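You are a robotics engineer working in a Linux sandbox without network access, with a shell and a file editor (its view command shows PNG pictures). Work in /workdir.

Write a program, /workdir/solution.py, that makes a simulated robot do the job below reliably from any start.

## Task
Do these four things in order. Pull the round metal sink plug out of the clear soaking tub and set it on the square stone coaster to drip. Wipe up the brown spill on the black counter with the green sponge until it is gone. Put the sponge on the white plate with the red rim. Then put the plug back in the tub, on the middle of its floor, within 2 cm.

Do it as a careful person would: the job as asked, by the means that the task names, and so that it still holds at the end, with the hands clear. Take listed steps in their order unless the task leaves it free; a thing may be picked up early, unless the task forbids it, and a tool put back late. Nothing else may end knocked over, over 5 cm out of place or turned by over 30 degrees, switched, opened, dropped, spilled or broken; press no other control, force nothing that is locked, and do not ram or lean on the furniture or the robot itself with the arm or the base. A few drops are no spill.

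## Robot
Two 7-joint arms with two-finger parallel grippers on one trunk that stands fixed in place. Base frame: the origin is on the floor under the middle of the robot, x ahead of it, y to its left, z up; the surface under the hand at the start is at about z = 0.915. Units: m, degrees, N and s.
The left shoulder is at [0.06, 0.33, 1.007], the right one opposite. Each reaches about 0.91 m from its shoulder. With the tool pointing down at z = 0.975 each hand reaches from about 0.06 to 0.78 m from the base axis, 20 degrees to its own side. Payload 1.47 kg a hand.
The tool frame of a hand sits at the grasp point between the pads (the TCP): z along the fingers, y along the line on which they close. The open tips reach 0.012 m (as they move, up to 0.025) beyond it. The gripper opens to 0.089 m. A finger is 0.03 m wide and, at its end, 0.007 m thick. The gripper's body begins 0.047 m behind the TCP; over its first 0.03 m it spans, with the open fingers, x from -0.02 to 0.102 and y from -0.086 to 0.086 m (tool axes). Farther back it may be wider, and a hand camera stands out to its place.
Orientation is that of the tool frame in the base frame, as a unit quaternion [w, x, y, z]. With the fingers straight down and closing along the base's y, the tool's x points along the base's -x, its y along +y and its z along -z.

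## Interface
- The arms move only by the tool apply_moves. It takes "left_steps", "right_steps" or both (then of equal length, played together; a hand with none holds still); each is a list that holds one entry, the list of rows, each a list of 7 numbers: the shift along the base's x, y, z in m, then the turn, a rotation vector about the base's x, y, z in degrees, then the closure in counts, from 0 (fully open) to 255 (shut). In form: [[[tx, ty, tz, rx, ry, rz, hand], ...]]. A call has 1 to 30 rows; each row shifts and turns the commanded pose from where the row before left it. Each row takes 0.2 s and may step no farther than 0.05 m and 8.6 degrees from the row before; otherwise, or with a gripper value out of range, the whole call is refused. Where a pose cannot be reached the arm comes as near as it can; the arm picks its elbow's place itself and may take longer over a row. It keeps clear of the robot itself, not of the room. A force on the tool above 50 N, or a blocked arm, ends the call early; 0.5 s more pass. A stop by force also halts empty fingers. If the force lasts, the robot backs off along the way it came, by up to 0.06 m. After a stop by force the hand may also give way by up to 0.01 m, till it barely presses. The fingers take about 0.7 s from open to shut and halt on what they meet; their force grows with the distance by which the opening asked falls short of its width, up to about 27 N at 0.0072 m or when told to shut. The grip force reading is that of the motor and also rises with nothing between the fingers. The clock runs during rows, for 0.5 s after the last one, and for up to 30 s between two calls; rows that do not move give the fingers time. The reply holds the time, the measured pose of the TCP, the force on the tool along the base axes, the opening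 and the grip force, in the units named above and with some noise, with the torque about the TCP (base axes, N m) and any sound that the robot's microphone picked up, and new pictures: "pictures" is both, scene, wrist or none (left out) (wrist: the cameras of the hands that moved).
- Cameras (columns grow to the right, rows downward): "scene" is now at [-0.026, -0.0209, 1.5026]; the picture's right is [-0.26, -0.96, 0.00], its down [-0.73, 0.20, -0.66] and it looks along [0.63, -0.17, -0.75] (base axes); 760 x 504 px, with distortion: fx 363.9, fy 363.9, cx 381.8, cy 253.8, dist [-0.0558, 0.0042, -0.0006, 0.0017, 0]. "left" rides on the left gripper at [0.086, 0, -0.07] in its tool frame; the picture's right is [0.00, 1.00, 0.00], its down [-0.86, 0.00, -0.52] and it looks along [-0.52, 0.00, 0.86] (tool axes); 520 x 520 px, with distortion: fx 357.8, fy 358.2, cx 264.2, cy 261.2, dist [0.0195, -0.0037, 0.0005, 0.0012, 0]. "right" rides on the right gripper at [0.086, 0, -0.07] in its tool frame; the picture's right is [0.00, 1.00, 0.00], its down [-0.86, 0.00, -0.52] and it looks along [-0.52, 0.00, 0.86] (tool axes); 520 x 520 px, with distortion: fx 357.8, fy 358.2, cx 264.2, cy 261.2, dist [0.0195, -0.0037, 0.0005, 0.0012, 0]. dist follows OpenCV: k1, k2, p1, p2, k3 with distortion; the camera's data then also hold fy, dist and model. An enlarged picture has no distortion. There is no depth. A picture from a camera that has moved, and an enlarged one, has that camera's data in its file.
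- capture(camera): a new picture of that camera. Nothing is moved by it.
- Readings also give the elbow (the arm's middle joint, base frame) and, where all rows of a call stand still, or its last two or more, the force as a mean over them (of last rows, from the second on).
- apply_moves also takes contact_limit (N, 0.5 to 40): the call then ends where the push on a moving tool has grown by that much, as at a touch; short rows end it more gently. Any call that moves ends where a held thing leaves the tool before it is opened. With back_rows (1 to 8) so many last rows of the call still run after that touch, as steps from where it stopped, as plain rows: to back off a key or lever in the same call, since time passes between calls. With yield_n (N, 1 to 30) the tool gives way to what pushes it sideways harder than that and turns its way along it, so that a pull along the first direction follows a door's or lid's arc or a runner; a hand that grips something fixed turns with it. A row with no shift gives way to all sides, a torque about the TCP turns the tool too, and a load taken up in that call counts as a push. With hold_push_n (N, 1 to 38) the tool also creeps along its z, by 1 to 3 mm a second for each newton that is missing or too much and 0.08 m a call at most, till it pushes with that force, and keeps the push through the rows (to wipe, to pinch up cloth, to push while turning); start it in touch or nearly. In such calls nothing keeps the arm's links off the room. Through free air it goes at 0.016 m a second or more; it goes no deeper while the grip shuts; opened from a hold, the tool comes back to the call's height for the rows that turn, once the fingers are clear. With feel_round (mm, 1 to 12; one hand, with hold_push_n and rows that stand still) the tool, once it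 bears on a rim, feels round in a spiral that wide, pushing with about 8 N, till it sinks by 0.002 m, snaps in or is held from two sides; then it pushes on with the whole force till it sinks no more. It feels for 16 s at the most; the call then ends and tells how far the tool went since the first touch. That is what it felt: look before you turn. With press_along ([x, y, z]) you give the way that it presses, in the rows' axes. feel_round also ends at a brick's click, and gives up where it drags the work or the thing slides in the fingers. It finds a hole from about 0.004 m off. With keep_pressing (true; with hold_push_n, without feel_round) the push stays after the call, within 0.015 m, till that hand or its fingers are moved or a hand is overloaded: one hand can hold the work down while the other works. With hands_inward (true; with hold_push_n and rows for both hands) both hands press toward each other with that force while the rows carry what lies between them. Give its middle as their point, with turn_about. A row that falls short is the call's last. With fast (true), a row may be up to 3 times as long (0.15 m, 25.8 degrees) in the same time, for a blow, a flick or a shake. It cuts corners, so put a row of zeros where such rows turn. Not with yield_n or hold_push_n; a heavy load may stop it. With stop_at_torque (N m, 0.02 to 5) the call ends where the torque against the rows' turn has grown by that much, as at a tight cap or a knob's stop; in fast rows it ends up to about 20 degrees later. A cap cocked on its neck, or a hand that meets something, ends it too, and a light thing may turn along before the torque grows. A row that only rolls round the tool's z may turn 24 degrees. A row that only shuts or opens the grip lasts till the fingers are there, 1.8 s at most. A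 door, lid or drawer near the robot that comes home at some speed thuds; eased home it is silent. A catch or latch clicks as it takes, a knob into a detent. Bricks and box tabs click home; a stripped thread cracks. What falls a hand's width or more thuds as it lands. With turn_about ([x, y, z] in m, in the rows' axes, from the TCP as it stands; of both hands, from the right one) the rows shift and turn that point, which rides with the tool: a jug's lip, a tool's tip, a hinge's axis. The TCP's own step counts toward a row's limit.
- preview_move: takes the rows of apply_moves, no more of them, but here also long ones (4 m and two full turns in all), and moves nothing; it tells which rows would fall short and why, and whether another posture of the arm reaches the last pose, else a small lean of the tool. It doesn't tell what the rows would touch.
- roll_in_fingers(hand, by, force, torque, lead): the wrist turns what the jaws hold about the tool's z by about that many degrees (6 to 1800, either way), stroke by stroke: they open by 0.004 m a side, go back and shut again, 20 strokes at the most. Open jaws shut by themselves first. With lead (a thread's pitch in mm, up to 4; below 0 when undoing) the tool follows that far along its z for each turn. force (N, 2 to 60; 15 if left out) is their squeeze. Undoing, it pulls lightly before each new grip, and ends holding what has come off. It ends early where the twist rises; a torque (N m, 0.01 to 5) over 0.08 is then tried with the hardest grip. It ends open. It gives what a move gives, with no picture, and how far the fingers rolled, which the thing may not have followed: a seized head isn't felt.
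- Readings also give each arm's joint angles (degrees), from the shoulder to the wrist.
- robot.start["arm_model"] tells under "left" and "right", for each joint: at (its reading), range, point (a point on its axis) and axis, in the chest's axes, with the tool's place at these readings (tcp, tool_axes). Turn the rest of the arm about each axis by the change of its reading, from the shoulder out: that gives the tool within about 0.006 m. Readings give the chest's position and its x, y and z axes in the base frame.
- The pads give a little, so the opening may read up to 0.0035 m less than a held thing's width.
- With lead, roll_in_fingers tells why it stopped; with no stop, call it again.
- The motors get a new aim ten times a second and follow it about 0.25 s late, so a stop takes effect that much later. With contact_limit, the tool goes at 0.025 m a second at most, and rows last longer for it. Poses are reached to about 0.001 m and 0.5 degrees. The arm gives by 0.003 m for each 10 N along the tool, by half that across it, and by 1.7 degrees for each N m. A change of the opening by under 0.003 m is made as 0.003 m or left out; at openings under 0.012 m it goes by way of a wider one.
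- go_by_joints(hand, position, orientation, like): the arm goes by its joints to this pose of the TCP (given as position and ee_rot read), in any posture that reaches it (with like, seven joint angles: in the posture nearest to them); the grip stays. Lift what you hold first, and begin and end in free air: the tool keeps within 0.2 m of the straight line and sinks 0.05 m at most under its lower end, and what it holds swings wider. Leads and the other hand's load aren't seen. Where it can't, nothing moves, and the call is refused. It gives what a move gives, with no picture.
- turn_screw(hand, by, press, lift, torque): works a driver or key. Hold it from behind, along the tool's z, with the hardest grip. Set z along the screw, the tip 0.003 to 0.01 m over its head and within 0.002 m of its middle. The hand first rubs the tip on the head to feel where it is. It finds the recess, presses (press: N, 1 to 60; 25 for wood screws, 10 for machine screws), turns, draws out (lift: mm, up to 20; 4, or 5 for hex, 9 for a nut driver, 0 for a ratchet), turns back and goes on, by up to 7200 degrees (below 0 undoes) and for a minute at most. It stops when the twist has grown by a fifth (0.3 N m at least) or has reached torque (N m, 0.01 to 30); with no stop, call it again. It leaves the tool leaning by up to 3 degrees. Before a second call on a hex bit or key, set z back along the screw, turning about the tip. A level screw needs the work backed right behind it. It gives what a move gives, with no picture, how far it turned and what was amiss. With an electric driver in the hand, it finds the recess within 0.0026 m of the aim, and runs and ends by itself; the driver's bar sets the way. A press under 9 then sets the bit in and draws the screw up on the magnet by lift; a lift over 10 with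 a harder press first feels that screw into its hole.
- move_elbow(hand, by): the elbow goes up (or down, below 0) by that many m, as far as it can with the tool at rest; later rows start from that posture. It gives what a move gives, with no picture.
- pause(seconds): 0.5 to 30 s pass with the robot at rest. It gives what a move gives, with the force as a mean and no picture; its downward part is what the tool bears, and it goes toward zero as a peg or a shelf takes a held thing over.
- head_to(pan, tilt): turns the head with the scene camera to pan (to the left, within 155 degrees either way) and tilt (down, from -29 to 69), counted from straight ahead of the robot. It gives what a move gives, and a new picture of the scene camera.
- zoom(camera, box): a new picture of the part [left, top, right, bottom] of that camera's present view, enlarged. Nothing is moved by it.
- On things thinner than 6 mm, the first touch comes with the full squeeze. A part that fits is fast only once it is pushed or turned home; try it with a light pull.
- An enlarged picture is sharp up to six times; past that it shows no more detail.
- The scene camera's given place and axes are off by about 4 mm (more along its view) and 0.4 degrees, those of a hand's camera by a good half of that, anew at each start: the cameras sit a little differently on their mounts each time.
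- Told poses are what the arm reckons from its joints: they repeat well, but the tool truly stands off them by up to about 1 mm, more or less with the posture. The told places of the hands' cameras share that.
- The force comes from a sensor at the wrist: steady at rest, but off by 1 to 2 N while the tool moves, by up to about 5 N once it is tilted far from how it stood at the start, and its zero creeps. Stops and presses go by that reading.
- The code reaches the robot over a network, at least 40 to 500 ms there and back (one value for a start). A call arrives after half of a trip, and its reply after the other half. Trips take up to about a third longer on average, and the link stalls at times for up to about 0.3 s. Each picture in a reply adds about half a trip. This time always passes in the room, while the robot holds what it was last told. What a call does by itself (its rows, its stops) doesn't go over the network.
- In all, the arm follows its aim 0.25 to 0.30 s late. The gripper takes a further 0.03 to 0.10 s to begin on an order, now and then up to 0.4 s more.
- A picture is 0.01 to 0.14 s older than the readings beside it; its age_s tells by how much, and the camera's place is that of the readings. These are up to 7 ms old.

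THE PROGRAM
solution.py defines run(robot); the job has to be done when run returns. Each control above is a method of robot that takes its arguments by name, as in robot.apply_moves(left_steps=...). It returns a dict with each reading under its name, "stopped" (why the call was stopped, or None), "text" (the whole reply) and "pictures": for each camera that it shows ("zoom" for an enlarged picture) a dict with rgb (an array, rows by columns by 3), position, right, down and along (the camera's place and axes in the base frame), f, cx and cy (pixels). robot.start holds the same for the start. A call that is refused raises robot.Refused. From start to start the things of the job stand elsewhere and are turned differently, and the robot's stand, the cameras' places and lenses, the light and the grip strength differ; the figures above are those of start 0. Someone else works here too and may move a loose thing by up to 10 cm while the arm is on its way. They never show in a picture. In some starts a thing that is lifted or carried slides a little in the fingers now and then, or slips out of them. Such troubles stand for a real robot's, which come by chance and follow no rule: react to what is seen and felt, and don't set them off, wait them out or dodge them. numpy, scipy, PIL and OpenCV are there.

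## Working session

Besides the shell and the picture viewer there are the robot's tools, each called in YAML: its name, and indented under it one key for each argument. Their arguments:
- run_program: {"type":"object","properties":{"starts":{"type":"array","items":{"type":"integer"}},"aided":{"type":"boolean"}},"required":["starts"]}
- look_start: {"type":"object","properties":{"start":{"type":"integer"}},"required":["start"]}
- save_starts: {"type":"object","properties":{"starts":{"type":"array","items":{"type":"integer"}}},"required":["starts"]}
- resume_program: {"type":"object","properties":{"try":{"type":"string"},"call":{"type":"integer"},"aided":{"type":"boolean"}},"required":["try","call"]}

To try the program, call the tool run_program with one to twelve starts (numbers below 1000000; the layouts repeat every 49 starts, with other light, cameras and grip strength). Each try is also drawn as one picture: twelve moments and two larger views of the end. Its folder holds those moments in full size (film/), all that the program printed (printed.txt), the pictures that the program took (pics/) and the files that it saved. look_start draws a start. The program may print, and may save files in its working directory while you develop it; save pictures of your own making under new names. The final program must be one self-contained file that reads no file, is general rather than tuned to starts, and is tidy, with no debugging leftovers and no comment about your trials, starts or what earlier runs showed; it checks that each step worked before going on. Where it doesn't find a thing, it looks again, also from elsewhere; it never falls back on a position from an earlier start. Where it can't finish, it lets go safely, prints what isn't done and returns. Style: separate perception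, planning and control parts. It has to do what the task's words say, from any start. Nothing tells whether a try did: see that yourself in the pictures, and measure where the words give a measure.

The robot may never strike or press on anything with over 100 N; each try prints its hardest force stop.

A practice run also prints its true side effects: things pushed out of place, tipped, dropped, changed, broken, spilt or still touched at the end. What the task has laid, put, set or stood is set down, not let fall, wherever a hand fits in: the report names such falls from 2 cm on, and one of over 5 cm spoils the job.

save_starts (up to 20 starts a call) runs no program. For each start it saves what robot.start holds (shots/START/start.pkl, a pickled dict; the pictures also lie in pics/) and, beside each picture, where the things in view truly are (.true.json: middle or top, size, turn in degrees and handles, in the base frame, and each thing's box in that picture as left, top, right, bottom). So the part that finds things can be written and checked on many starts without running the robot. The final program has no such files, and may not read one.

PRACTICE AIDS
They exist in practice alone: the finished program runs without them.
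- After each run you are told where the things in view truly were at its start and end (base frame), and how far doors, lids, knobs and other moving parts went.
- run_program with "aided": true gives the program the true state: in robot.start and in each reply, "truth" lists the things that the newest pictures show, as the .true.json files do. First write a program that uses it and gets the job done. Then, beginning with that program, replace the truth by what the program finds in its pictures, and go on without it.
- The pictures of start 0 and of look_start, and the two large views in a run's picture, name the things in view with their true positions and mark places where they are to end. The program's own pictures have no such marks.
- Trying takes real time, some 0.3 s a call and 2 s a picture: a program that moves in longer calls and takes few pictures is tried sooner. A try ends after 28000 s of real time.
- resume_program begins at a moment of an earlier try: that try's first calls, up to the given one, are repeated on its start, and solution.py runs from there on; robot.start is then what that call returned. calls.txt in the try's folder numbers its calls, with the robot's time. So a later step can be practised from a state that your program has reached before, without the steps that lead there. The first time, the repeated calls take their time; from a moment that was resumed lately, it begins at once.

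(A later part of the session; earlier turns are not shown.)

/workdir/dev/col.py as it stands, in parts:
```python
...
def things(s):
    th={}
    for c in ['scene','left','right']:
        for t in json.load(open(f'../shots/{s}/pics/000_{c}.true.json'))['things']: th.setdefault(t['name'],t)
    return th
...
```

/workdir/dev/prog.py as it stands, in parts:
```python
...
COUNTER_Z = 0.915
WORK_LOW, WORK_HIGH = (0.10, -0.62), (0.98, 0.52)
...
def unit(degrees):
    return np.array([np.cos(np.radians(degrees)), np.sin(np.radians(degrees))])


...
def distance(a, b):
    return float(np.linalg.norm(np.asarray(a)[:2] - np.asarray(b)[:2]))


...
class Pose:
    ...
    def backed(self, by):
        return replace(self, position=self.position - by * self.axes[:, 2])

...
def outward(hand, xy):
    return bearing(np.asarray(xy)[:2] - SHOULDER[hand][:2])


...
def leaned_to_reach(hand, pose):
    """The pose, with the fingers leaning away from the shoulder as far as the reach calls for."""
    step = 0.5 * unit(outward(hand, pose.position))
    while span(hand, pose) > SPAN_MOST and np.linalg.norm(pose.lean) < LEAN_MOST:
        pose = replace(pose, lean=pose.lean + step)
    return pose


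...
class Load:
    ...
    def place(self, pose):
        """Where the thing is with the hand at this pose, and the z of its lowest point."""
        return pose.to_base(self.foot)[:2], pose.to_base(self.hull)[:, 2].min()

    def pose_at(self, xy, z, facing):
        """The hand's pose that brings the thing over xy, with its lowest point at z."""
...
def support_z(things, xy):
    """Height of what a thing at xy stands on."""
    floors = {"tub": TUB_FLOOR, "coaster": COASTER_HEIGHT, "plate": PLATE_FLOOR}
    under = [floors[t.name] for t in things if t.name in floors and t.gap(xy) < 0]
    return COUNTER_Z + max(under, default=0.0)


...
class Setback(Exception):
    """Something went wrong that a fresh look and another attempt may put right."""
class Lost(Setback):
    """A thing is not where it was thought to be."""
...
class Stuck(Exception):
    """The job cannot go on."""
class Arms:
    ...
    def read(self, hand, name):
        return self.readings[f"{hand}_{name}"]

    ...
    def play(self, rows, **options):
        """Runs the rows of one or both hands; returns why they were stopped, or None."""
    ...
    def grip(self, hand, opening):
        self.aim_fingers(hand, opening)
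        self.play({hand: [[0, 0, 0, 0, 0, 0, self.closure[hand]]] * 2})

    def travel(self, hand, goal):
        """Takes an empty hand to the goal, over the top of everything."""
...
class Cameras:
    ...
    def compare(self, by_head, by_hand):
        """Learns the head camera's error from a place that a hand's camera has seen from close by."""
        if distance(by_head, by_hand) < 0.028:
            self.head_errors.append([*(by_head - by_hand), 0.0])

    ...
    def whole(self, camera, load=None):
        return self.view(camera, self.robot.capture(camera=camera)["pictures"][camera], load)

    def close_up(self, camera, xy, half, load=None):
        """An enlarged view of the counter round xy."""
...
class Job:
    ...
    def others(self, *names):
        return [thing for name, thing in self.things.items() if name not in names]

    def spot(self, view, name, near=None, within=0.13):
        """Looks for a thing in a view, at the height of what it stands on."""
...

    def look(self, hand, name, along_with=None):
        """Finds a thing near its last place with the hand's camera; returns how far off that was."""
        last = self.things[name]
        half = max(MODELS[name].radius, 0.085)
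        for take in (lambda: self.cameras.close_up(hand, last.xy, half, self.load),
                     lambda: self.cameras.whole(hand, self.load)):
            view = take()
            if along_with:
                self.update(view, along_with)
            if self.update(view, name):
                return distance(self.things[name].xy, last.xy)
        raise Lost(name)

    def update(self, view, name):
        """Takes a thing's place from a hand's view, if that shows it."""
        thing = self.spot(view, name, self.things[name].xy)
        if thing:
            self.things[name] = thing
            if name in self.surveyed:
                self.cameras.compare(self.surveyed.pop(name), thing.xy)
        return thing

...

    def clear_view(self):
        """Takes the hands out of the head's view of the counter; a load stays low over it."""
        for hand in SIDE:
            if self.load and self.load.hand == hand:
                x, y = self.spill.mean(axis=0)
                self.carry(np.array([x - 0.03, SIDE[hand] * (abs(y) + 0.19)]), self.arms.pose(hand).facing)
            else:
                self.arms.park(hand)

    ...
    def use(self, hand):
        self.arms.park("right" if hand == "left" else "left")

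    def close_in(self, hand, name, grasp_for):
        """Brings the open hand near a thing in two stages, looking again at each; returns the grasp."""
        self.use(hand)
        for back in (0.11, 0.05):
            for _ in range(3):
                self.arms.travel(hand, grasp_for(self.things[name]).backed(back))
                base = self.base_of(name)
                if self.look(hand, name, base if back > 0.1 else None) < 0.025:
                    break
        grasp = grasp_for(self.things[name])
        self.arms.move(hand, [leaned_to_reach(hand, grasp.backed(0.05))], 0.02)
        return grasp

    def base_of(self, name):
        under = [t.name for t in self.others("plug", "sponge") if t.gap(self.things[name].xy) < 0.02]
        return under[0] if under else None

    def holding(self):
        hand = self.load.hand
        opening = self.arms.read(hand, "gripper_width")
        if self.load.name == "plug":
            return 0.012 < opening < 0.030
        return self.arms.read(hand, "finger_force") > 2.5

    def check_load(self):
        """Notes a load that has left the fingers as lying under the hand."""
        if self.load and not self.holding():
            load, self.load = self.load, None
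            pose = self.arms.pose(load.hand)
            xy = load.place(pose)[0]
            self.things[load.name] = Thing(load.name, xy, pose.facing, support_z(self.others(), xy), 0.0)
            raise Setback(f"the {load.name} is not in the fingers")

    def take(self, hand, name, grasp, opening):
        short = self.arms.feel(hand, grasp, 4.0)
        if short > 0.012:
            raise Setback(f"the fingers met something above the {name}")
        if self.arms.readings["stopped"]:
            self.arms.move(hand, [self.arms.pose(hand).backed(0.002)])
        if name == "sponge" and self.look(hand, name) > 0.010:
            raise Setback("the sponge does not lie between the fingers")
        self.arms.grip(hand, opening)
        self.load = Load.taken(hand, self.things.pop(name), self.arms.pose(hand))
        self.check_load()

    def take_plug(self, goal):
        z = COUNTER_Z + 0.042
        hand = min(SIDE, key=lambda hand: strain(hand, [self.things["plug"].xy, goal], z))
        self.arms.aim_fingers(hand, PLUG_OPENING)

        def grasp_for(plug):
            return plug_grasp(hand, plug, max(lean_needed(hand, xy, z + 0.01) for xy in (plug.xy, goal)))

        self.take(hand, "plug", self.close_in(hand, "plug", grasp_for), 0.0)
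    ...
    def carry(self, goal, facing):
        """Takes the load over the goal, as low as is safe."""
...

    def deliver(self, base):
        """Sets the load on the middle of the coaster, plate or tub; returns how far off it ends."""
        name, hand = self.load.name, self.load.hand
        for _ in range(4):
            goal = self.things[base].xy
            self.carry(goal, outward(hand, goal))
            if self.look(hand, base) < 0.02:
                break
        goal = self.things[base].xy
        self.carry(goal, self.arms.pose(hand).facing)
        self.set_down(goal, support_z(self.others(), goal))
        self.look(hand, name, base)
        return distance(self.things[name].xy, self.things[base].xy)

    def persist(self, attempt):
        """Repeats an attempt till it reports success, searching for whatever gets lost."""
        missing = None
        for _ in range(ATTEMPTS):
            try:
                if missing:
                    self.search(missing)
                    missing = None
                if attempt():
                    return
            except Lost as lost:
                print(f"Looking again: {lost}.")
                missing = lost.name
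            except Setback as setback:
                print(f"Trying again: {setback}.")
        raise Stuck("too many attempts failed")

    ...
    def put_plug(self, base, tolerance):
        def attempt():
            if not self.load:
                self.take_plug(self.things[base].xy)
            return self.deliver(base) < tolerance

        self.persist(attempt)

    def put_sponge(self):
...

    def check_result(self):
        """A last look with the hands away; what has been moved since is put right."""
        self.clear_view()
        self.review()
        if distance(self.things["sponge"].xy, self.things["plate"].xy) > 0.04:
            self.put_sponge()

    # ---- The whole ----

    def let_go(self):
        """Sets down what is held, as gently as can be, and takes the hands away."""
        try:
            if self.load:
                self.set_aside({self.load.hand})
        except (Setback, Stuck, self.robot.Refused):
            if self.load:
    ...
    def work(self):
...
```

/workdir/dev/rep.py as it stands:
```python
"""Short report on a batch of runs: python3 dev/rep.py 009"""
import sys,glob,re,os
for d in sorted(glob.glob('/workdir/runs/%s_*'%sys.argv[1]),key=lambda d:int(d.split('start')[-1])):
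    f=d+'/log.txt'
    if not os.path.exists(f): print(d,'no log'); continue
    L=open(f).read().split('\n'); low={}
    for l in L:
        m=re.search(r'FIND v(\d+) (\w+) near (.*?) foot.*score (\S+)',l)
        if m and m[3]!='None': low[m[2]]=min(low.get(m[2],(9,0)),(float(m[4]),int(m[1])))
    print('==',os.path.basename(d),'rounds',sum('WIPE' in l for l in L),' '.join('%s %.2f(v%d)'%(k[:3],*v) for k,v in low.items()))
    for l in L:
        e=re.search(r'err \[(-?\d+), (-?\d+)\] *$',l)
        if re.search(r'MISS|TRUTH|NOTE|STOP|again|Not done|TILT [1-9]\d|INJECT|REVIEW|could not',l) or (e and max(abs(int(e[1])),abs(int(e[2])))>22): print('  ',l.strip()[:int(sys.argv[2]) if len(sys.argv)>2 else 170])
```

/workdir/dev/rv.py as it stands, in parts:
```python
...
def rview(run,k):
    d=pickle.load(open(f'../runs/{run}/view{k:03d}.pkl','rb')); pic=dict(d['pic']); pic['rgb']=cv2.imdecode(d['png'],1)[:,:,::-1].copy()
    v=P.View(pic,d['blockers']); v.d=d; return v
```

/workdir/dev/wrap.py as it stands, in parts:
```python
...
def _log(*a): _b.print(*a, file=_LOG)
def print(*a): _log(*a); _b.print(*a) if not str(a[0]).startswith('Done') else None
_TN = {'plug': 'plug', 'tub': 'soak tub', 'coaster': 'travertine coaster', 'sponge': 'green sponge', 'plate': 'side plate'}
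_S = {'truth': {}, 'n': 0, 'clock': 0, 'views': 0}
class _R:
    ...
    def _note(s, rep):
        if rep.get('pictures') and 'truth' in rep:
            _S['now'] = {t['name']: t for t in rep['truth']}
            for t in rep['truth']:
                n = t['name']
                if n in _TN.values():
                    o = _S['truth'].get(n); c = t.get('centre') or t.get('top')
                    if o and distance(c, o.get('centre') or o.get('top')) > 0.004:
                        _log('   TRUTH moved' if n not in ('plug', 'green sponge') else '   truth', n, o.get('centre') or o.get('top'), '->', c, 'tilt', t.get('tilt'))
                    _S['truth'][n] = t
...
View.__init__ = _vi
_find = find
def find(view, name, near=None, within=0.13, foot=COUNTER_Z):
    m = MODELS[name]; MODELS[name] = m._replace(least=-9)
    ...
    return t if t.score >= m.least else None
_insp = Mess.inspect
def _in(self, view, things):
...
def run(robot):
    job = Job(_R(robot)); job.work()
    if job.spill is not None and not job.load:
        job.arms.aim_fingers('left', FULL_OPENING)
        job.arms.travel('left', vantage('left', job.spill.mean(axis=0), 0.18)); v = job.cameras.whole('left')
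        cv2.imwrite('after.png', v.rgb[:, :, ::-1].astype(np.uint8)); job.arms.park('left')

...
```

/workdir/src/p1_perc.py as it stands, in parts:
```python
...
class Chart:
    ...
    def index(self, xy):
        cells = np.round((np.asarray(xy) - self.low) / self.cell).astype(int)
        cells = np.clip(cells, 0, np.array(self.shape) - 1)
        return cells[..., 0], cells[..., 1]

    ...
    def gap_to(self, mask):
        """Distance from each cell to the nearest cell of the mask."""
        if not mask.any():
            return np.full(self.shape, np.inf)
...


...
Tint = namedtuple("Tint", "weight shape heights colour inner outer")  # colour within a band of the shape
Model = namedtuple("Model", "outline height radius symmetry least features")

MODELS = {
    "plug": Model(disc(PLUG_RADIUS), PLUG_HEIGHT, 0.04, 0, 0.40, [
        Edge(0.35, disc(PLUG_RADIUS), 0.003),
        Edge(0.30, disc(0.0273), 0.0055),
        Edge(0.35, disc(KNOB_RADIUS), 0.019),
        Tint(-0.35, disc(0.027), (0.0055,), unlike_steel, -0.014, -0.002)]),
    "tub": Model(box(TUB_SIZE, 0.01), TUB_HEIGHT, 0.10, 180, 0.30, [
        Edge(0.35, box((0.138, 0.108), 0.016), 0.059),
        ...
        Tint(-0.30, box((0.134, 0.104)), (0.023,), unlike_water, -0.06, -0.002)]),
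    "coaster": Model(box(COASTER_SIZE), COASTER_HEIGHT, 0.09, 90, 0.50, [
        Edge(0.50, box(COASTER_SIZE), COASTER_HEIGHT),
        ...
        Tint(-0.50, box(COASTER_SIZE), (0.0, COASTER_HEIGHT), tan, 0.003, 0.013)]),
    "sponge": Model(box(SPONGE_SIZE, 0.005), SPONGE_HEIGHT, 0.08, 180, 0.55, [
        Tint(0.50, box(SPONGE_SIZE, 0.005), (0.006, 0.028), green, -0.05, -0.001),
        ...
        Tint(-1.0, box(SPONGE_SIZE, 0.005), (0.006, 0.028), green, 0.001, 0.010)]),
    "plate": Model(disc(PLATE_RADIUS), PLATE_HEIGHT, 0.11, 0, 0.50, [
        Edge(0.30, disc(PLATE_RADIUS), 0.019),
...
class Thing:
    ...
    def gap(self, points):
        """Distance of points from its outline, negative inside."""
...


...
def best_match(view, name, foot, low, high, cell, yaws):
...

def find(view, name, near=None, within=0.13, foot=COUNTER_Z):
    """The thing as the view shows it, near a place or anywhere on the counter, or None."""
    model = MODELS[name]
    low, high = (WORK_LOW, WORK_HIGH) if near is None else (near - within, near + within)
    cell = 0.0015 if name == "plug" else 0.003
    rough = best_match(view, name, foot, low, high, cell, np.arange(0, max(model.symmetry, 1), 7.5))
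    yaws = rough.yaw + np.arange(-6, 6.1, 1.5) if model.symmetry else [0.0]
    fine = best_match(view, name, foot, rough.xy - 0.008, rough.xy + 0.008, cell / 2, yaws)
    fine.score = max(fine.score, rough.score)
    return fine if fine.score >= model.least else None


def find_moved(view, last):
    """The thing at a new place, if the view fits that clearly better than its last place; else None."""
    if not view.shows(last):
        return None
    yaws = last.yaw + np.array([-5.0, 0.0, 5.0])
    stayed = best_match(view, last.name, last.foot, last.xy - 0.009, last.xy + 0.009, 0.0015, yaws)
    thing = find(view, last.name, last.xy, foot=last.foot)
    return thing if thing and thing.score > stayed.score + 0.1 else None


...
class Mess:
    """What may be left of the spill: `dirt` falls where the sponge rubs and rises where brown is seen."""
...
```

```bash
cd /workdir && python3 - <<'E'
p='src/p1_perc.py'; s=open(p).read()
s=s.replace('''Model = namedtuple("Model", "outline height radius symmetry least features")
''','''Model = namedtuple("Model", "outline height radius symmetry least features")
Least = namedtuple("Least", "expected elsewhere")  # the score that counts as a sighting
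''')
s=s.replace('PLUG_HEIGHT, 0.04, 0, 0.40, [','PLUG_HEIGHT, 0.04, 0, Least(0.38, 0.44), [')
s=s.replace('TUB_HEIGHT, 0.10, 180, 0.30, [','TUB_HEIGHT, 0.10, 180, Least(0.34, 0.39), [')
s=s.replace('COASTER_HEIGHT, 0.09, 90, 0.50, [','COASTER_HEIGHT, 0.09, 90, Least(0.45, 0.64), [')
s=s.replace('SPONGE_HEIGHT, 0.08, 180, 0.55, [','SPONGE_HEIGHT, 0.08, 180, Least(0.45, 0.51), [')
s=s.replace('PLATE_HEIGHT, 0.11, 0, 0.50, [','PLATE_HEIGHT, 0.11, 0, Least(0.47, 0.55), [')
old=s[s.index('def find(view, name'):s.index('def find_moved(')]
new='''def match(view, name, foot, low, high):
    """The best fit within a rectangle, first rough and then fine."""
    symmetry = MODELS[name].symmetry
    cell = 0.0015 if name == "plug" else 0.003
    rough = best_match(view, name, foot, low, high, cell, np.arange(0, max(symmetry, 1), 7.5))
    yaws = rough.yaw + np.arange(-6, 6.1, 1.5) if symmetry else [0.0]
    fine = best_match(view, name, foot, rough.xy - 0.008, rough.xy + 0.008, cell / 2, yaws)
    return replace(fine, score=max(fine.score, rough.score))


def find(view, name, near=None, within=0.13, foot=COUNTER_Z):
    """The thing as the view shows it, near a place or anywhere on the counter, or None."""
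    least = MODELS[name].least
    if near is None:
        windows = [(WORK_LOW, WORK_HIGH, least.elsewhere)]
    else:
        windows = [(near - within, near + within, least.elsewhere), (near - 0.012, near + 0.012, least.expected)]
    for low, high, enough in windows:
        thing = match(view, name, foot, low, high)
        if thing.score >= enough:
            return thing
    return None


'''
s=s.replace(old,new)
open(p,'w').write(s)

p='src/p3_ctrl.py'; s=open(p).read()
old=s[s.index('    def look(self, hand, name'):s.index('    def clear_view(self):')]
new='''    def base_of(self, name):
        """The tub, coaster or plate that the plug or the sponge lies well inside, or None."""
        under = [t.name for t in self.others("plug", "sponge") if t.gap(self.things[name].xy) < -0.02]
        return under[0] if under else None

    def note(self, thing):
        """Takes in a thing's new place; what lies on it has gone along."""
        for name in {"plug", "sponge"} & set(self.things):
            if self.base_of(name) == thing.name:
                shift = thing.xy - self.things[thing.name].xy
                self.things[name] = replace(self.things[name], xy=self.things[name].xy + shift)
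        self.things[thing.name] = thing

    def update(self, view, name):
        """Takes a thing's place from a hand's view, if that shows it."""
        thing = self.spot(view, name, self.things[name].xy)
        if thing:
            self.note(thing)
            if name in self.surveyed:
                self.cameras.compare(self.surveyed.pop(name), thing.xy)
        return thing

    def look(self, hand, name, base=None):
        """Finds a thing and its base with the hand's camera; returns how far it is from its last place."""
        last = self.things[name]
        half = max(MODELS[name].radius, 0.085)
        missing = [base, name] if base else [name]
        for take in (lambda: self.cameras.close_up(hand, last.xy, half, self.load),
                     lambda: self.cameras.whole(hand, self.load)):
            view = take()
            missing = [each for each in missing if not self.update(view, each)]
            if not missing:
                return distance(self.things[name].xy, last.xy)
        raise Lost(missing[0])

    def review(self):
        """Notes, from the head, which of the larger things have been moved."""
        view = self.cameras.whole("scene", self.load)
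        for name in ("tub", "coaster", "plate", "sponge"):
            thing = find_moved(view, self.things[name]) if name in self.things else None
            if thing:
                self.note(thing)

'''
s=s.replace(old,new)
s=s.replace('''            if thing:
                self.things[name] = thing
                return
        raise Stuck(f"the {name} is nowhere to be seen")''','''            if thing:
                self.note(thing)
                return
        raise Stuck(f"the {name} is nowhere to be seen")''')

old=s[s.index('    def close_in(self'):s.index('    def holding(self):')]
new='''    def close_in(self, hand, name, grasp_for):
        """Brings the open hand near a thing in two stages, looking again at each; returns the grasp."""
        self.use(hand)
        for _ in range(4):
            self.arms.travel(hand, grasp_for(self.things[name]).backed(0.11))
            if self.look(hand, name, self.base_of(name)) > 0.025:
                continue
            self.arms.travel(hand, grasp_for(self.things[name]).backed(0.05))
            if self.look(hand, name) < 0.012:
                grasp = grasp_for(self.things[name])
                self.arms.move(hand, [leaned_to_reach(hand, grasp.backed(0.05))], 0.02)
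                return grasp
        raise Lost(name)

'''
s=s.replace(old,new)

old=s[s.index('    def deliver(self, base):'):s.index('    def persist(self')]
new='''    def deliver(self, base):
        """Sets the load on the middle of the coaster, plate or tub; returns how far off it ends."""
        name, hand = self.load.name, self.load.hand
        self.review()
        for _ in range(4):
            goal = self.things[base].xy
            self.carry(goal, outward(hand, goal))
            if self.look(hand, base) < 0.02:
                break
        else:
            raise Lost(base)
        goal = self.things[base].xy
        self.carry(goal, self.arms.pose(hand).facing)
        self.set_down(goal, support_z(self.others(), goal))
        self.look(hand, name, base)
        return distance(self.things[name].xy, self.things[base].xy)

'''
s=s.replace(old,new)

old=s[s.index('    def check_result(self):'):s.index('    # ---- The whole ----')]
new='''    def check_result(self):
        """A last look with the hands away; what has been moved since is put right."""
        self.clear_view()
        self.review()
        if distance(self.things["sponge"].xy, self.things["plate"].xy) > 0.04:
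            self.put_sponge()
            self.clear_view()
        view = self.cameras.close_up("scene", self.things["tub"].xy, 0.13)
        tub, plug = (self.spot(view, name, self.things[name].xy, 0.05) for name in ("tub", "plug"))
        if tub and plug and distance(plug.xy, tub.xy) > 0.017:
            self.things["plug"] = plug
            self.put_plug("tub", 0.010)

'''
s=s.replace(old,new)
open(p,'w').write(s)

p='dev/wrap.py'; s=open(p).read()
old=s[s.index('_find = find\n'):s.index('_insp = Mess.inspect')]
new='''_find = find; _match = match
def match(*a):
    t = _match(*a); _S['tried'].append(t); return t
def find(view, name, near=None, within=0.13, foot=COUNTER_Z):
    _S['tried'] = []; r = _find(view, name, near, within, foot); t = r or _S['tried'][0]
    T = _S['truth'].get(_TN[name]); e = ''
    if T:
        c = T.get('centre') or T.get('top'); e = 'err %s%s' % (np.round((t.xy - c[:2]) * 1000).astype(int).tolist(), '' if _TN[name] in _S.get('now', {}) else ' (old)')
        if T.get('tilt'): e += ' TILT %s' % T['tilt']
    _log('   FIND v%d %s near %s foot %.3f -> %s yaw %.0f score %.2f %s %s' % (view.id, name, None if near is None else np.round(near, 3).tolist(), foot, np.round(t.xy, 3).tolist(), t.yaw, t.score, e, ('WEAK' if len(_S['tried']) > 1 else '') if r else 'MISS'))
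    return r
'''
s=s.replace(old,new)
s=s.replace('''                if n in _TN.values():
''','''                if t.get('centre') or t.get('top'):
''')
s=s.replace('''    job = Job(_R(robot)); job.work()
''','''    job = Job(_R(robot)); _inject(job); job.work(); _log('   HEAD', np.round(job.cameras.head_errors, 3).tolist())
''')
s+='''
def _inject(job): pass
'''
open(p,'w').write(s)
E
cat > dev/inject.py <<'E'

# ---- injected troubles (development only) ----
def _inject(job):
    seed = int(abs(job.robot.start['left_position'][0] * 1e4 + job.robot.start['right_position'][1] * 1e5)) + _SALT
    rng = np.random.default_rng(seed)
    def shift(low=0.04): return rng.uniform(low, 0.10) * unit(rng.uniform(0, 360))
    def valid(name, d):
        t = job.things[name]; xy = t.xy + d
        return job.terrain.inside[job.terrain.chart.index(xy)] > 0.05 and all(o.gap(xy) > MODELS[name].radius * 0.75 for o in job.others(name, 'plug')) and job.terrain.chart.gap_to(job.terrain.clutter)[job.terrain.chart.index(xy)] > MODELS[name].radius * 0.75
    def pick(name, low=0.04):
        for _ in range(50):
            d = shift(low)
            if valid(name, d): return d
        return np.zeros(2)
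    done = set()
    def once(key, p):
        if key in done: return False
        done.add(key); return rng.random() < p
    close_in, deliver, set_down, take, review, move = job.close_in, job.deliver, job.set_down, job.take, job.review, job.arms.move
    def _close_in(hand, name, g):
        base = job.base_of(name)
        if once(('close', name, base), _P['close']):
            who = base or name; d = pick(who); _log('   INJECT belief', who, np.round(d, 3))
            job.note(replace(job.things[who], xy=job.things[who].xy + d)); job.surveyed.pop(who, None)
        return close_in(hand, name, g)
    def _deliver(base):
        if once(('deliver', base), _P['deliver']):
            def _review():
                review(); job.review = review; d = pick(base); _log('   INJECT belief', base, np.round(d, 3))
                job.things[base] = replace(job.things[base], xy=job.things[base].xy + d); job.surveyed.pop(base, None)
            job.review = _review
        return deliver(base)
    def _take(hand, name, grasp, opening):
        if name == 'sponge' and once(('take', name), _P['take']):
            d = shift(0.015) * 0.6; _log('   INJECT grasp', name, np.round(d, 3))
            job.things[name] = replace(job.things[name], xy=job.things[name].xy + d)
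            grasp = leaned_to_reach(hand, replace(grasp, position=grasp.position + [*d, 0])); move(hand, [leaned_to_reach(hand, grasp.backed(0.06))])
        return take(hand, name, grasp, opening)
    def _set_down(xy, z):
        load = job.load; base = [t.name for t in job.others('plug', 'sponge') if t.gap(xy) < 0]
        if base and once(('set', base[0]), _P['set']):
            d = pick(base[0], 0.02); _log('   INJECT set_down', base[0], np.round(d, 3)); xy = xy + d
            job.things[base[0]] = replace(job.things[base[0]], xy=xy)
            pose = job.arms.pose(load.hand); move(load.hand, [load.pose_at(xy, load.place(pose)[1], pose.facing)])
        return set_down(xy, z)
    drops = [0]
    def _move(hand, poses, step=0.04):
        if job.load and step == 0.025 and len(poses) > 3 and drops[0] < _P['drops'] and rng.random() < _P['drop']:
            drops[0] += 1; k = int(rng.integers(1, len(poses))); move(hand, poses[:k], step)
            _log('   INJECT drop', job.load.name, np.round(job.load.place(job.arms.pose(hand))[0], 3), round(job.load.place(job.arms.pose(hand))[1], 3))
            keep = job.arms.closure[hand]; job.arms.grip(hand, 0.035 if job.load.name == 'plug' else 0.075)
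            job.arms.closure[hand] = keep; job.arms.play({hand: [[0, 0, 0, 0, 0, 0, keep]] * 3})
            raise Setback('injected drop')
        return move(hand, poses, step)
    job.close_in, job.deliver, job.set_down, job.take, job.arms.move = _close_in, _deliver, _set_down, _take, _move
E
cat > dev/build.sh <<'E'
#!/bin/bash
cd /workdir; cat src/p[0-9]_*.py > dev/prog.py
if [ "$1" = dev ]; then cat dev/prog.py dev/wrap.py > solution.py; fi
if [ "$1" = inject ]; then cat dev/prog.py dev/wrap.py dev/inject.py > solution.py; echo "_SALT = $2; _P = dict($3)" >> solution.py; fi
if [ "$1" = final ]; then cp dev/prog.py solution.py; fi
E
dev/build.sh dev; cd dev; python3 lint.py; sed -i "s/MISS|TRUTH/MISS|WEAK|HEAD|TRUTH/" rep.py; python3 - <<'E'
from rv import *
import time
v=rview('009_start20',1)
for n in P.MODELS:
    t=time.time(); print(P.find(v,n), round(time.time()-t,1))
E
```

```text
undefined {}
unused ['run']
odd attrs []
long [] 1336 lines
None 1.0
Thing(name='tub', xy=array([ 0.57 , -0.027]), yaw=np.float64(90.0), foot=0.915, score=0.5419088165508583) 4.8
Thing(name='coaster', xy=array([0.407 , 0.0905]), yaw=np.float64(67.5), foot=0.915, score=0.8572039604187012) 0.9
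Thing(name='sponge', xy=array([0.7795, 0.187 ]), yaw=np.float64(90.0), foot=0.915, score=0.6282326281070709) 1.2
Thing(name='plate', xy=array([ 0.3895, -0.254 ]), yaw=0.0, foot=0.915, score=0.8507850766181946) 0.2
```

run_program:
  starts: [20,6,7,11,12,13,15,16,19,21,28,29]
  aided: true

```text
start 20: the program ran to its end; ended at 239 s after 94 calls; force stops 0; side effects: none; picture: runs/011_start20/film.png
truly, at the start (base frame, m): plug middle [0.565, -0.03, 0.932], turned -90.0 degrees; travertine coaster middle [0.404, 0.086, 0.919], turned -22.0 degrees; green sponge middle [0.78, 0.18, 0.93]; side plate middle [0.386, -0.258, 0.925], turned 25.0 degrees; soak tub top [0.565, -0.03, 0.919], turned -90.0 degrees; soaking tub middle [0.565, -0.03, 0.945], turned -90.0 degrees; nut dish middle [0.605, -0.26, 0.938], turned -90.0 degrees
truly, at the end (base frame, m): plug middle [0.563, -0.032, 0.932], turned -86.0 degrees; travertine coaster middle [0.404, 0.086, 0.919], turned -22.0 degrees; green sponge middle [0.385, -0.256, 0.936]; side plate middle [0.386, -0.258, 0.925], turned 25.0 degrees; soak tub top [0.565, -0.03, 0.919], turned -90.0 degrees
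truly, parts that move: citrus press lever turns from 0 (shut) to 92 (open) degrees: 0 at the start, 0 to 0 on the way, 0 at the end

start 6: the program ran to its end; ended at 203 s after 82 calls; force stops 0; side effects: none; picture: runs/011_start6/film.png
truly, at the start (base frame, m): plug middle [0.558, -0.03, 0.932], turned -90.0 degrees; travertine coaster middle [0.384, -0.051, 0.919], turned 155.0 degrees; green sponge middle [0.68, 0.18, 0.93]; side plate middle [0.365, -0.311, 0.925], turned 170.0 degrees; soak tub top [0.558, -0.03, 0.919], turned -90.0 degrees; soaking tub middle [0.558, -0.03, 0.945], turned -90.0 degrees; nut dish middle [0.598, -0.26, 0.938], turned -90.0 degrees
truly, at the end (base frame, m): plug middle [0.559, -0.031, 0.932], turned -89.0 degrees; travertine coaster middle [0.384, -0.051, 0.919], turned 155.0 degrees; green sponge middle [0.364, -0.308, 0.936]; side plate middle [0.365, -0.311, 0.925], turned 170.0 degrees; soak tub top [0.558, -0.03, 0.919], turned -90.0 degrees
truly, parts that move: citrus press lever turns from 0 (shut) to 92 (open) degrees: 0 at the start, 0 to 0 on the way, 0 at the end

start 7: the program ran to its end; ended at 252 s after 107 calls; force stops 0; side effects: none; picture: runs/011_start7/film.png
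truly, at the start (base frame, m): plug middle [0.418, 0.02, 0.932], turned -90.0 degrees; travertine coaster middle [0.244, 0.081, 0.919], turned -36.0 degrees; green sponge middle [0.68, 0.23, 0.93]; side plate middle [0.271, -0.183, 0.925], turned -80.0 degrees; soak tub top [0.418, 0.02, 0.919], turned -90.0 degrees; soaking tub middle [0.418, 0.02, 0.945], turned -90.0 degrees; nut dish middle [0.458, -0.21, 0.938], turned -90.0 degrees; pecan in its shell middle [0.545, -0.385, 0.931], turned -90.0 degrees; pecan in its shell middle [0.545, -0.417, 0.931], turned -83.0 degrees
truly, at the end (base frame, m): plug middle [0.419, 0.017, 0.932], turned -88.0 degrees; travertine coaster middle [0.244, 0.081, 0.919], turned -35.0 degrees; green sponge middle [0.269, -0.183, 0.936]; side plate middle [0.271, -0.183, 0.925], turned -80.0 degrees; soak tub top [0.418, 0.02, 0.919], turned -90.0 degrees
truly, parts that move: citrus press lever turns from 0 (shut) to 92 (open) degrees: 0 at the start, 0 to 0 on the way, 0 at the end

start 11: the program ran to its end; ended at 273 s after 103 calls; force stops 0; side effects: none; picture: runs/011_start11/film.png
truly, at the start (base frame, m): plug middle [0.405, -0.03, 0.932], turned -90.0 degrees; travertine coaster middle [0.22, -0.084, 0.919], turned 177.0 degrees; green sponge middle [0.68, 0.18, 0.93]; side plate middle [0.278, -0.304, 0.925], turned 4.0 degrees; soak tub top [0.405, -0.03, 0.919], turned -90.0 degrees; soaking tub middle [0.405, -0.03, 0.945], turned -90.0 degrees; nut dish middle [0.445, -0.26, 0.938], turned -90.0 degrees; pecan in its shell middle [0.545, -0.435, 0.931], turned -90.0 degrees; pecan in its shell middle [0.545, -0.467, 0.931], turned -83.0 degrees
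truly, at the end (base frame, m): plug middle [0.406, -0.034, 0.932], turned -94.0 degrees; travertine coaster middle [0.22, -0.084, 0.919], turned 177.0 degrees; green sponge middle [0.274, -0.303, 0.936]; side plate middle [0.278, -0.304, 0.925], turned 4.0 degrees; soak tub top [0.405, -0.03, 0.919], turned -90.0 degrees
truly, parts that move: citrus press lever turns from 0 (shut) to 92 (open) degrees: 0 at the start, 0 to 0 on the way, 0 at the end

start 12: the program ran to its end; ended at 263 s after 99 calls; force stops 0; side effects: none; picture: runs/011_start12/film.png
truly, at the start (base frame, m): plug middle [0.509, 0.02, 0.932], turned -90.0 degrees; travertine coaster middle [0.324, 0.105, 0.919], turned -167.0 degrees; green sponge middle [0.73, 0.23, 0.93]; side plate middle [0.305, -0.222, 0.925], turned -16.0 degrees; soak tub top [0.509, 0.02, 0.919], turned -90.0 degrees; soaking tub middle [0.509, 0.02, 0.945], turned -90.0 degrees; nut dish middle [0.549, -0.21, 0.938], turned -90.0 degrees; pecan in its shell middle [0.595, -0.385, 0.931], turned -90.0 degrees; pecan in its shell middle [0.595, -0.417, 0.931], turned -83.0 degrees
truly, at the end (base frame, m): plug middle [0.508, 0.016, 0.932], turned -85.0 degrees; travertine coaster middle [0.324, 0.105, 0.919], turned -167.0 degrees; green sponge middle [0.303, -0.223, 0.936]; side plate middle [0.305, -0.222, 0.925], turned -16.0 degrees; soak tub top [0.509, 0.02, 0.919], turned -90.0 degrees
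truly, parts that move: citrus press lever turns from 0 (shut) to 92 (open) degrees: 0 at the start, 0 to 0 on the way, 0 at the end

start 13: the program ran to its end; ended at 217 s after 82 calls; force stops 0; side effects: none; picture: runs/011_start13/film.png
truly, at the start (base frame, m): plug middle [0.516, -0.03, 0.932], turned -90.0 degrees; travertine coaster middle [0.289, -0.048, 0.919], turned 133.0 degrees; green sponge middle [0.73, 0.18, 0.93]; side plate middle [0.323, -0.278, 0.925], turned 129.0 degrees; soak tub top [0.516, -0.03, 0.919], turned -90.0 degrees; soaking tub middle [0.516, -0.03, 0.945], turned -90.0 degrees; nut dish middle [0.556, -0.26, 0.938], turned -90.0 degrees; pecan in its shell middle [0.595, -0.435, 0.931], turned -90.0 degrees
truly, at the end (base frame, m): plug middle [0.517, -0.03, 0.932], turned -84.0 degrees; travertine coaster middle [0.289, -0.048, 0.919], turned 133.0 degrees; green sponge middle [0.322, -0.281, 0.936]; side plate middle [0.323, -0.278, 0.925], turned 129.0 degrees; soak tub top [0.516, -0.03, 0.919], turned -90.0 degrees
truly, parts that move: citrus press lever turns from 0 (shut) to 92 (open) degrees: 0 at the start, 0 to 0 on the way, 0 at the end

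start 15: the program ran to its end; ended at 331 s after 147 calls; force stops 0; side effects: none; picture: runs/011_start15/film.png
truly, at the start (base frame, m): plug middle [0.531, 0.07, 0.932], turned -90.0 degrees; travertine coaster middle [0.34, 0.245, 0.919], turned 131.0 degrees; green sponge middle [0.78, 0.28, 0.93]; side plate middle [0.385, -0.143, 0.925], turned 6.0 degrees; soak tub top [0.531, 0.07, 0.919], turned -90.0 degrees; nut dish middle [0.571, -0.16, 0.938], turned -90.0 degrees; soaking tub middle [0.531, 0.07, 0.945], turned -90.0 degrees
truly, at the end (base frame, m): plug middle [0.53, 0.069, 0.932], turned -95.0 degrees; travertine coaster middle [0.34, 0.245, 0.919], turned 131.0 degrees; green sponge middle [0.387, -0.149, 0.936]; side plate middle [0.385, -0.143, 0.925], turned 6.0 degrees; soak tub top [0.531, 0.07, 0.919], turned -90.0 degrees
truly, parts that move: citrus press lever turns from 0 (shut) to 92 (open) degrees: 0 at the start, 0 to 0 on the way, 0 at the end

start 16: the program ran to its end; ended at 206 s after 81 calls; force stops 0; side effects: none; picture: runs/011_start16/film.png
truly, at the start (base frame, m): plug middle [0.653, 0.02, 0.932], turned -90.0 degrees; travertine coaster middle [0.269, 0.121, 0.919], turned 111.0 degrees; green sponge middle [0.73, 0.23, 0.93]; side plate middle [0.333, -0.126, 0.925], turned 110.0 degrees; soak tub top [0.653, 0.02, 0.919], turned -90.0 degrees; soaking tub middle [0.653, 0.02, 0.945], turned -90.0 degrees; nut dish middle [0.693, -0.21, 0.938], turned -90.0 degrees
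truly, at the end (base frame, m): plug middle [0.654, 0.018, 0.932], turned -91.0 degrees; travertine coaster middle [0.269, 0.121, 0.919], turned 111.0 degrees; green sponge middle [0.335, -0.128, 0.936]; side plate middle [0.333, -0.126, 0.925], turned 110.0 degrees; soak tub top [0.653, 0.02, 0.919], turned -90.0 degrees
truly, parts that move: citrus press lever turns from 0 (shut) to 92 (open) degrees: 0 at the start, 0 to 0 on the way, 0 at the end

start 19: the program ran to its end; ended at 251 s after 94 calls; force stops 0; side effects: none; picture: runs/011_start19/film.png
truly, at the start (base frame, m): plug middle [0.657, 0.02, 0.932], turned -90.0 degrees; travertine coaster middle [0.305, 0.09, 0.919], turned 179.0 degrees; green sponge middle [0.68, 0.23, 0.93]; side plate middle [0.373, -0.203, 0.925], turned 106.0 degrees; soak tub top [0.657, 0.02, 0.919], turned -90.0 degrees; soaking tub middle [0.657, 0.02, 0.945], turned -90.0 degrees; nut dish middle [0.697, -0.21, 0.938], turned -90.0 degrees; pecan in its shell middle [0.545, -0.385, 0.931], turned -90.0 degrees
truly, at the end (base frame, m): plug middle [0.659, 0.02, 0.932], turned -99.0 degrees; travertine coaster middle [0.305, 0.09, 0.919], turned 179.0 degrees; green sponge middle [0.377, -0.207, 0.936]; side plate middle [0.373, -0.203, 0.925], turned 106.0 degrees; soak tub top [0.657, 0.02, 0.919], turned -90.0 degrees
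truly, parts that move: citrus press lever turns from 0 (shut) to 92 (open) degrees: 0 at the start, 0 to 0 on the way, 0 at the end; pecan cracker lever turns from 0 (shut) to 92 (open) degrees: 0 at the start, 0 to 0 on the way, 0 at the end

start 21: the program ran to its end; ended at 210 s after 90 calls; force stops 0; side effects: none; picture: runs/011_start21/film.png
truly, at the start (base frame, m): plug middle [0.61, 0.07, 0.932], turned -90.0 degrees; travertine coaster middle [0.475, 0.097, 0.919], turned -119.0 degrees; green sponge middle [0.73, 0.28, 0.93]; side plate middle [0.388, -0.173, 0.925], turned 169.0 degrees; soak tub top [0.61, 0.07, 0.919], turned -90.0 degrees; soaking tub middle [0.61, 0.07, 0.945], turned -90.0 degrees; nut dish middle [0.65, -0.16, 0.938], turned -90.0 degrees; pecan in its shell middle [0.595, -0.335, 0.931], turned -90.0 degrees
truly, at the end (base frame, m): plug middle [0.609, 0.067, 0.932], turned -92.0 degrees; travertine coaster middle [0.475, 0.097, 0.919], turned -119.0 degrees; green sponge middle [0.387, -0.175, 0.936]; side plate middle [0.388, -0.173, 0.925], turned 169.0 degrees; soak tub top [0.61, 0.07, 0.919], turned -90.0 degrees
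truly, parts that move: citrus press lever turns from 0 (shut) to 92 (open) degrees: 0 at the start, 0 to 0 on the way, 0 at the end

start 28: the program ran to its end; ended at 236 s after 107 calls; force stops 0; side effects: none; picture: runs/011_start28/film.png
truly, at the start (base frame, m): plug middle [0.405, 0.07, 0.932], turned -90.0 degrees; travertine coaster middle [0.275, 0.094, 0.919], turned -172.0 degrees; green sponge middle [0.68, 0.28, 0.93]; side plate middle [0.253, -0.143, 0.925], turned 106.0 degrees; soak tub top [0.405, 0.07, 0.919], turned -90.0 degrees; soaking tub middle [0.405, 0.07, 0.945], turned -90.0 degrees; nut dish middle [0.445, -0.16, 0.938], turned -90.0 degrees
truly, at the end (base frame, m): plug middle [0.406, 0.068, 0.932], turned -86.0 degrees; travertine coaster middle [0.275, 0.094, 0.919], turned -172.0 degrees; green sponge middle [0.251, -0.14, 0.936]; side plate middle [0.253, -0.143, 0.925], turned 106.0 degrees; soak tub top [0.405, 0.07, 0.919], turned -90.0 degrees
truly, parts that move: citrus press lever turns from 0 (shut) to 92 (open) degrees: 0 at the start, 0 to 0 on the way, 0 at the end

start 29: the program ran to its end; ended at 242 s after 106 calls; force stops 0; side effects: none; picture: runs/011_start29/film.png
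truly, at the start (base frame, m): plug middle [0.515, 0.07, 0.932], turned -90.0 degrees; travertine coaster middle [0.38, 0.129, 0.919], turned 117.0 degrees; green sponge middle [0.78, 0.28, 0.93]; side plate middle [0.365, -0.134, 0.925], turned -71.0 degrees; soak tub top [0.515, 0.07, 0.919], turned -90.0 degrees; soaking tub middle [0.515, 0.07, 0.945], turned -90.0 degrees; nut dish middle [0.555, -0.16, 0.938], turned -90.0 degrees; pecan in its shell middle [0.645, -0.335, 0.931], turned -90.0 degrees
truly, at the end (base frame, m): plug middle [0.516, 0.07, 0.932], turned -91.0 degrees; travertine coaster middle [0.38, 0.129, 0.919], turned 117.0 degrees; green sponge middle [0.365, -0.132, 0.936]; side plate middle [0.365, -0.134, 0.925], turned -71.0 degrees; soak tub top [0.515, 0.07, 0.919], turned -90.0 degrees
truly, parts that move: citrus press lever turns from 0 (shut) to 92 (open) degrees: 0 at the start, 0 to 0 on the way, 0 at the end
```

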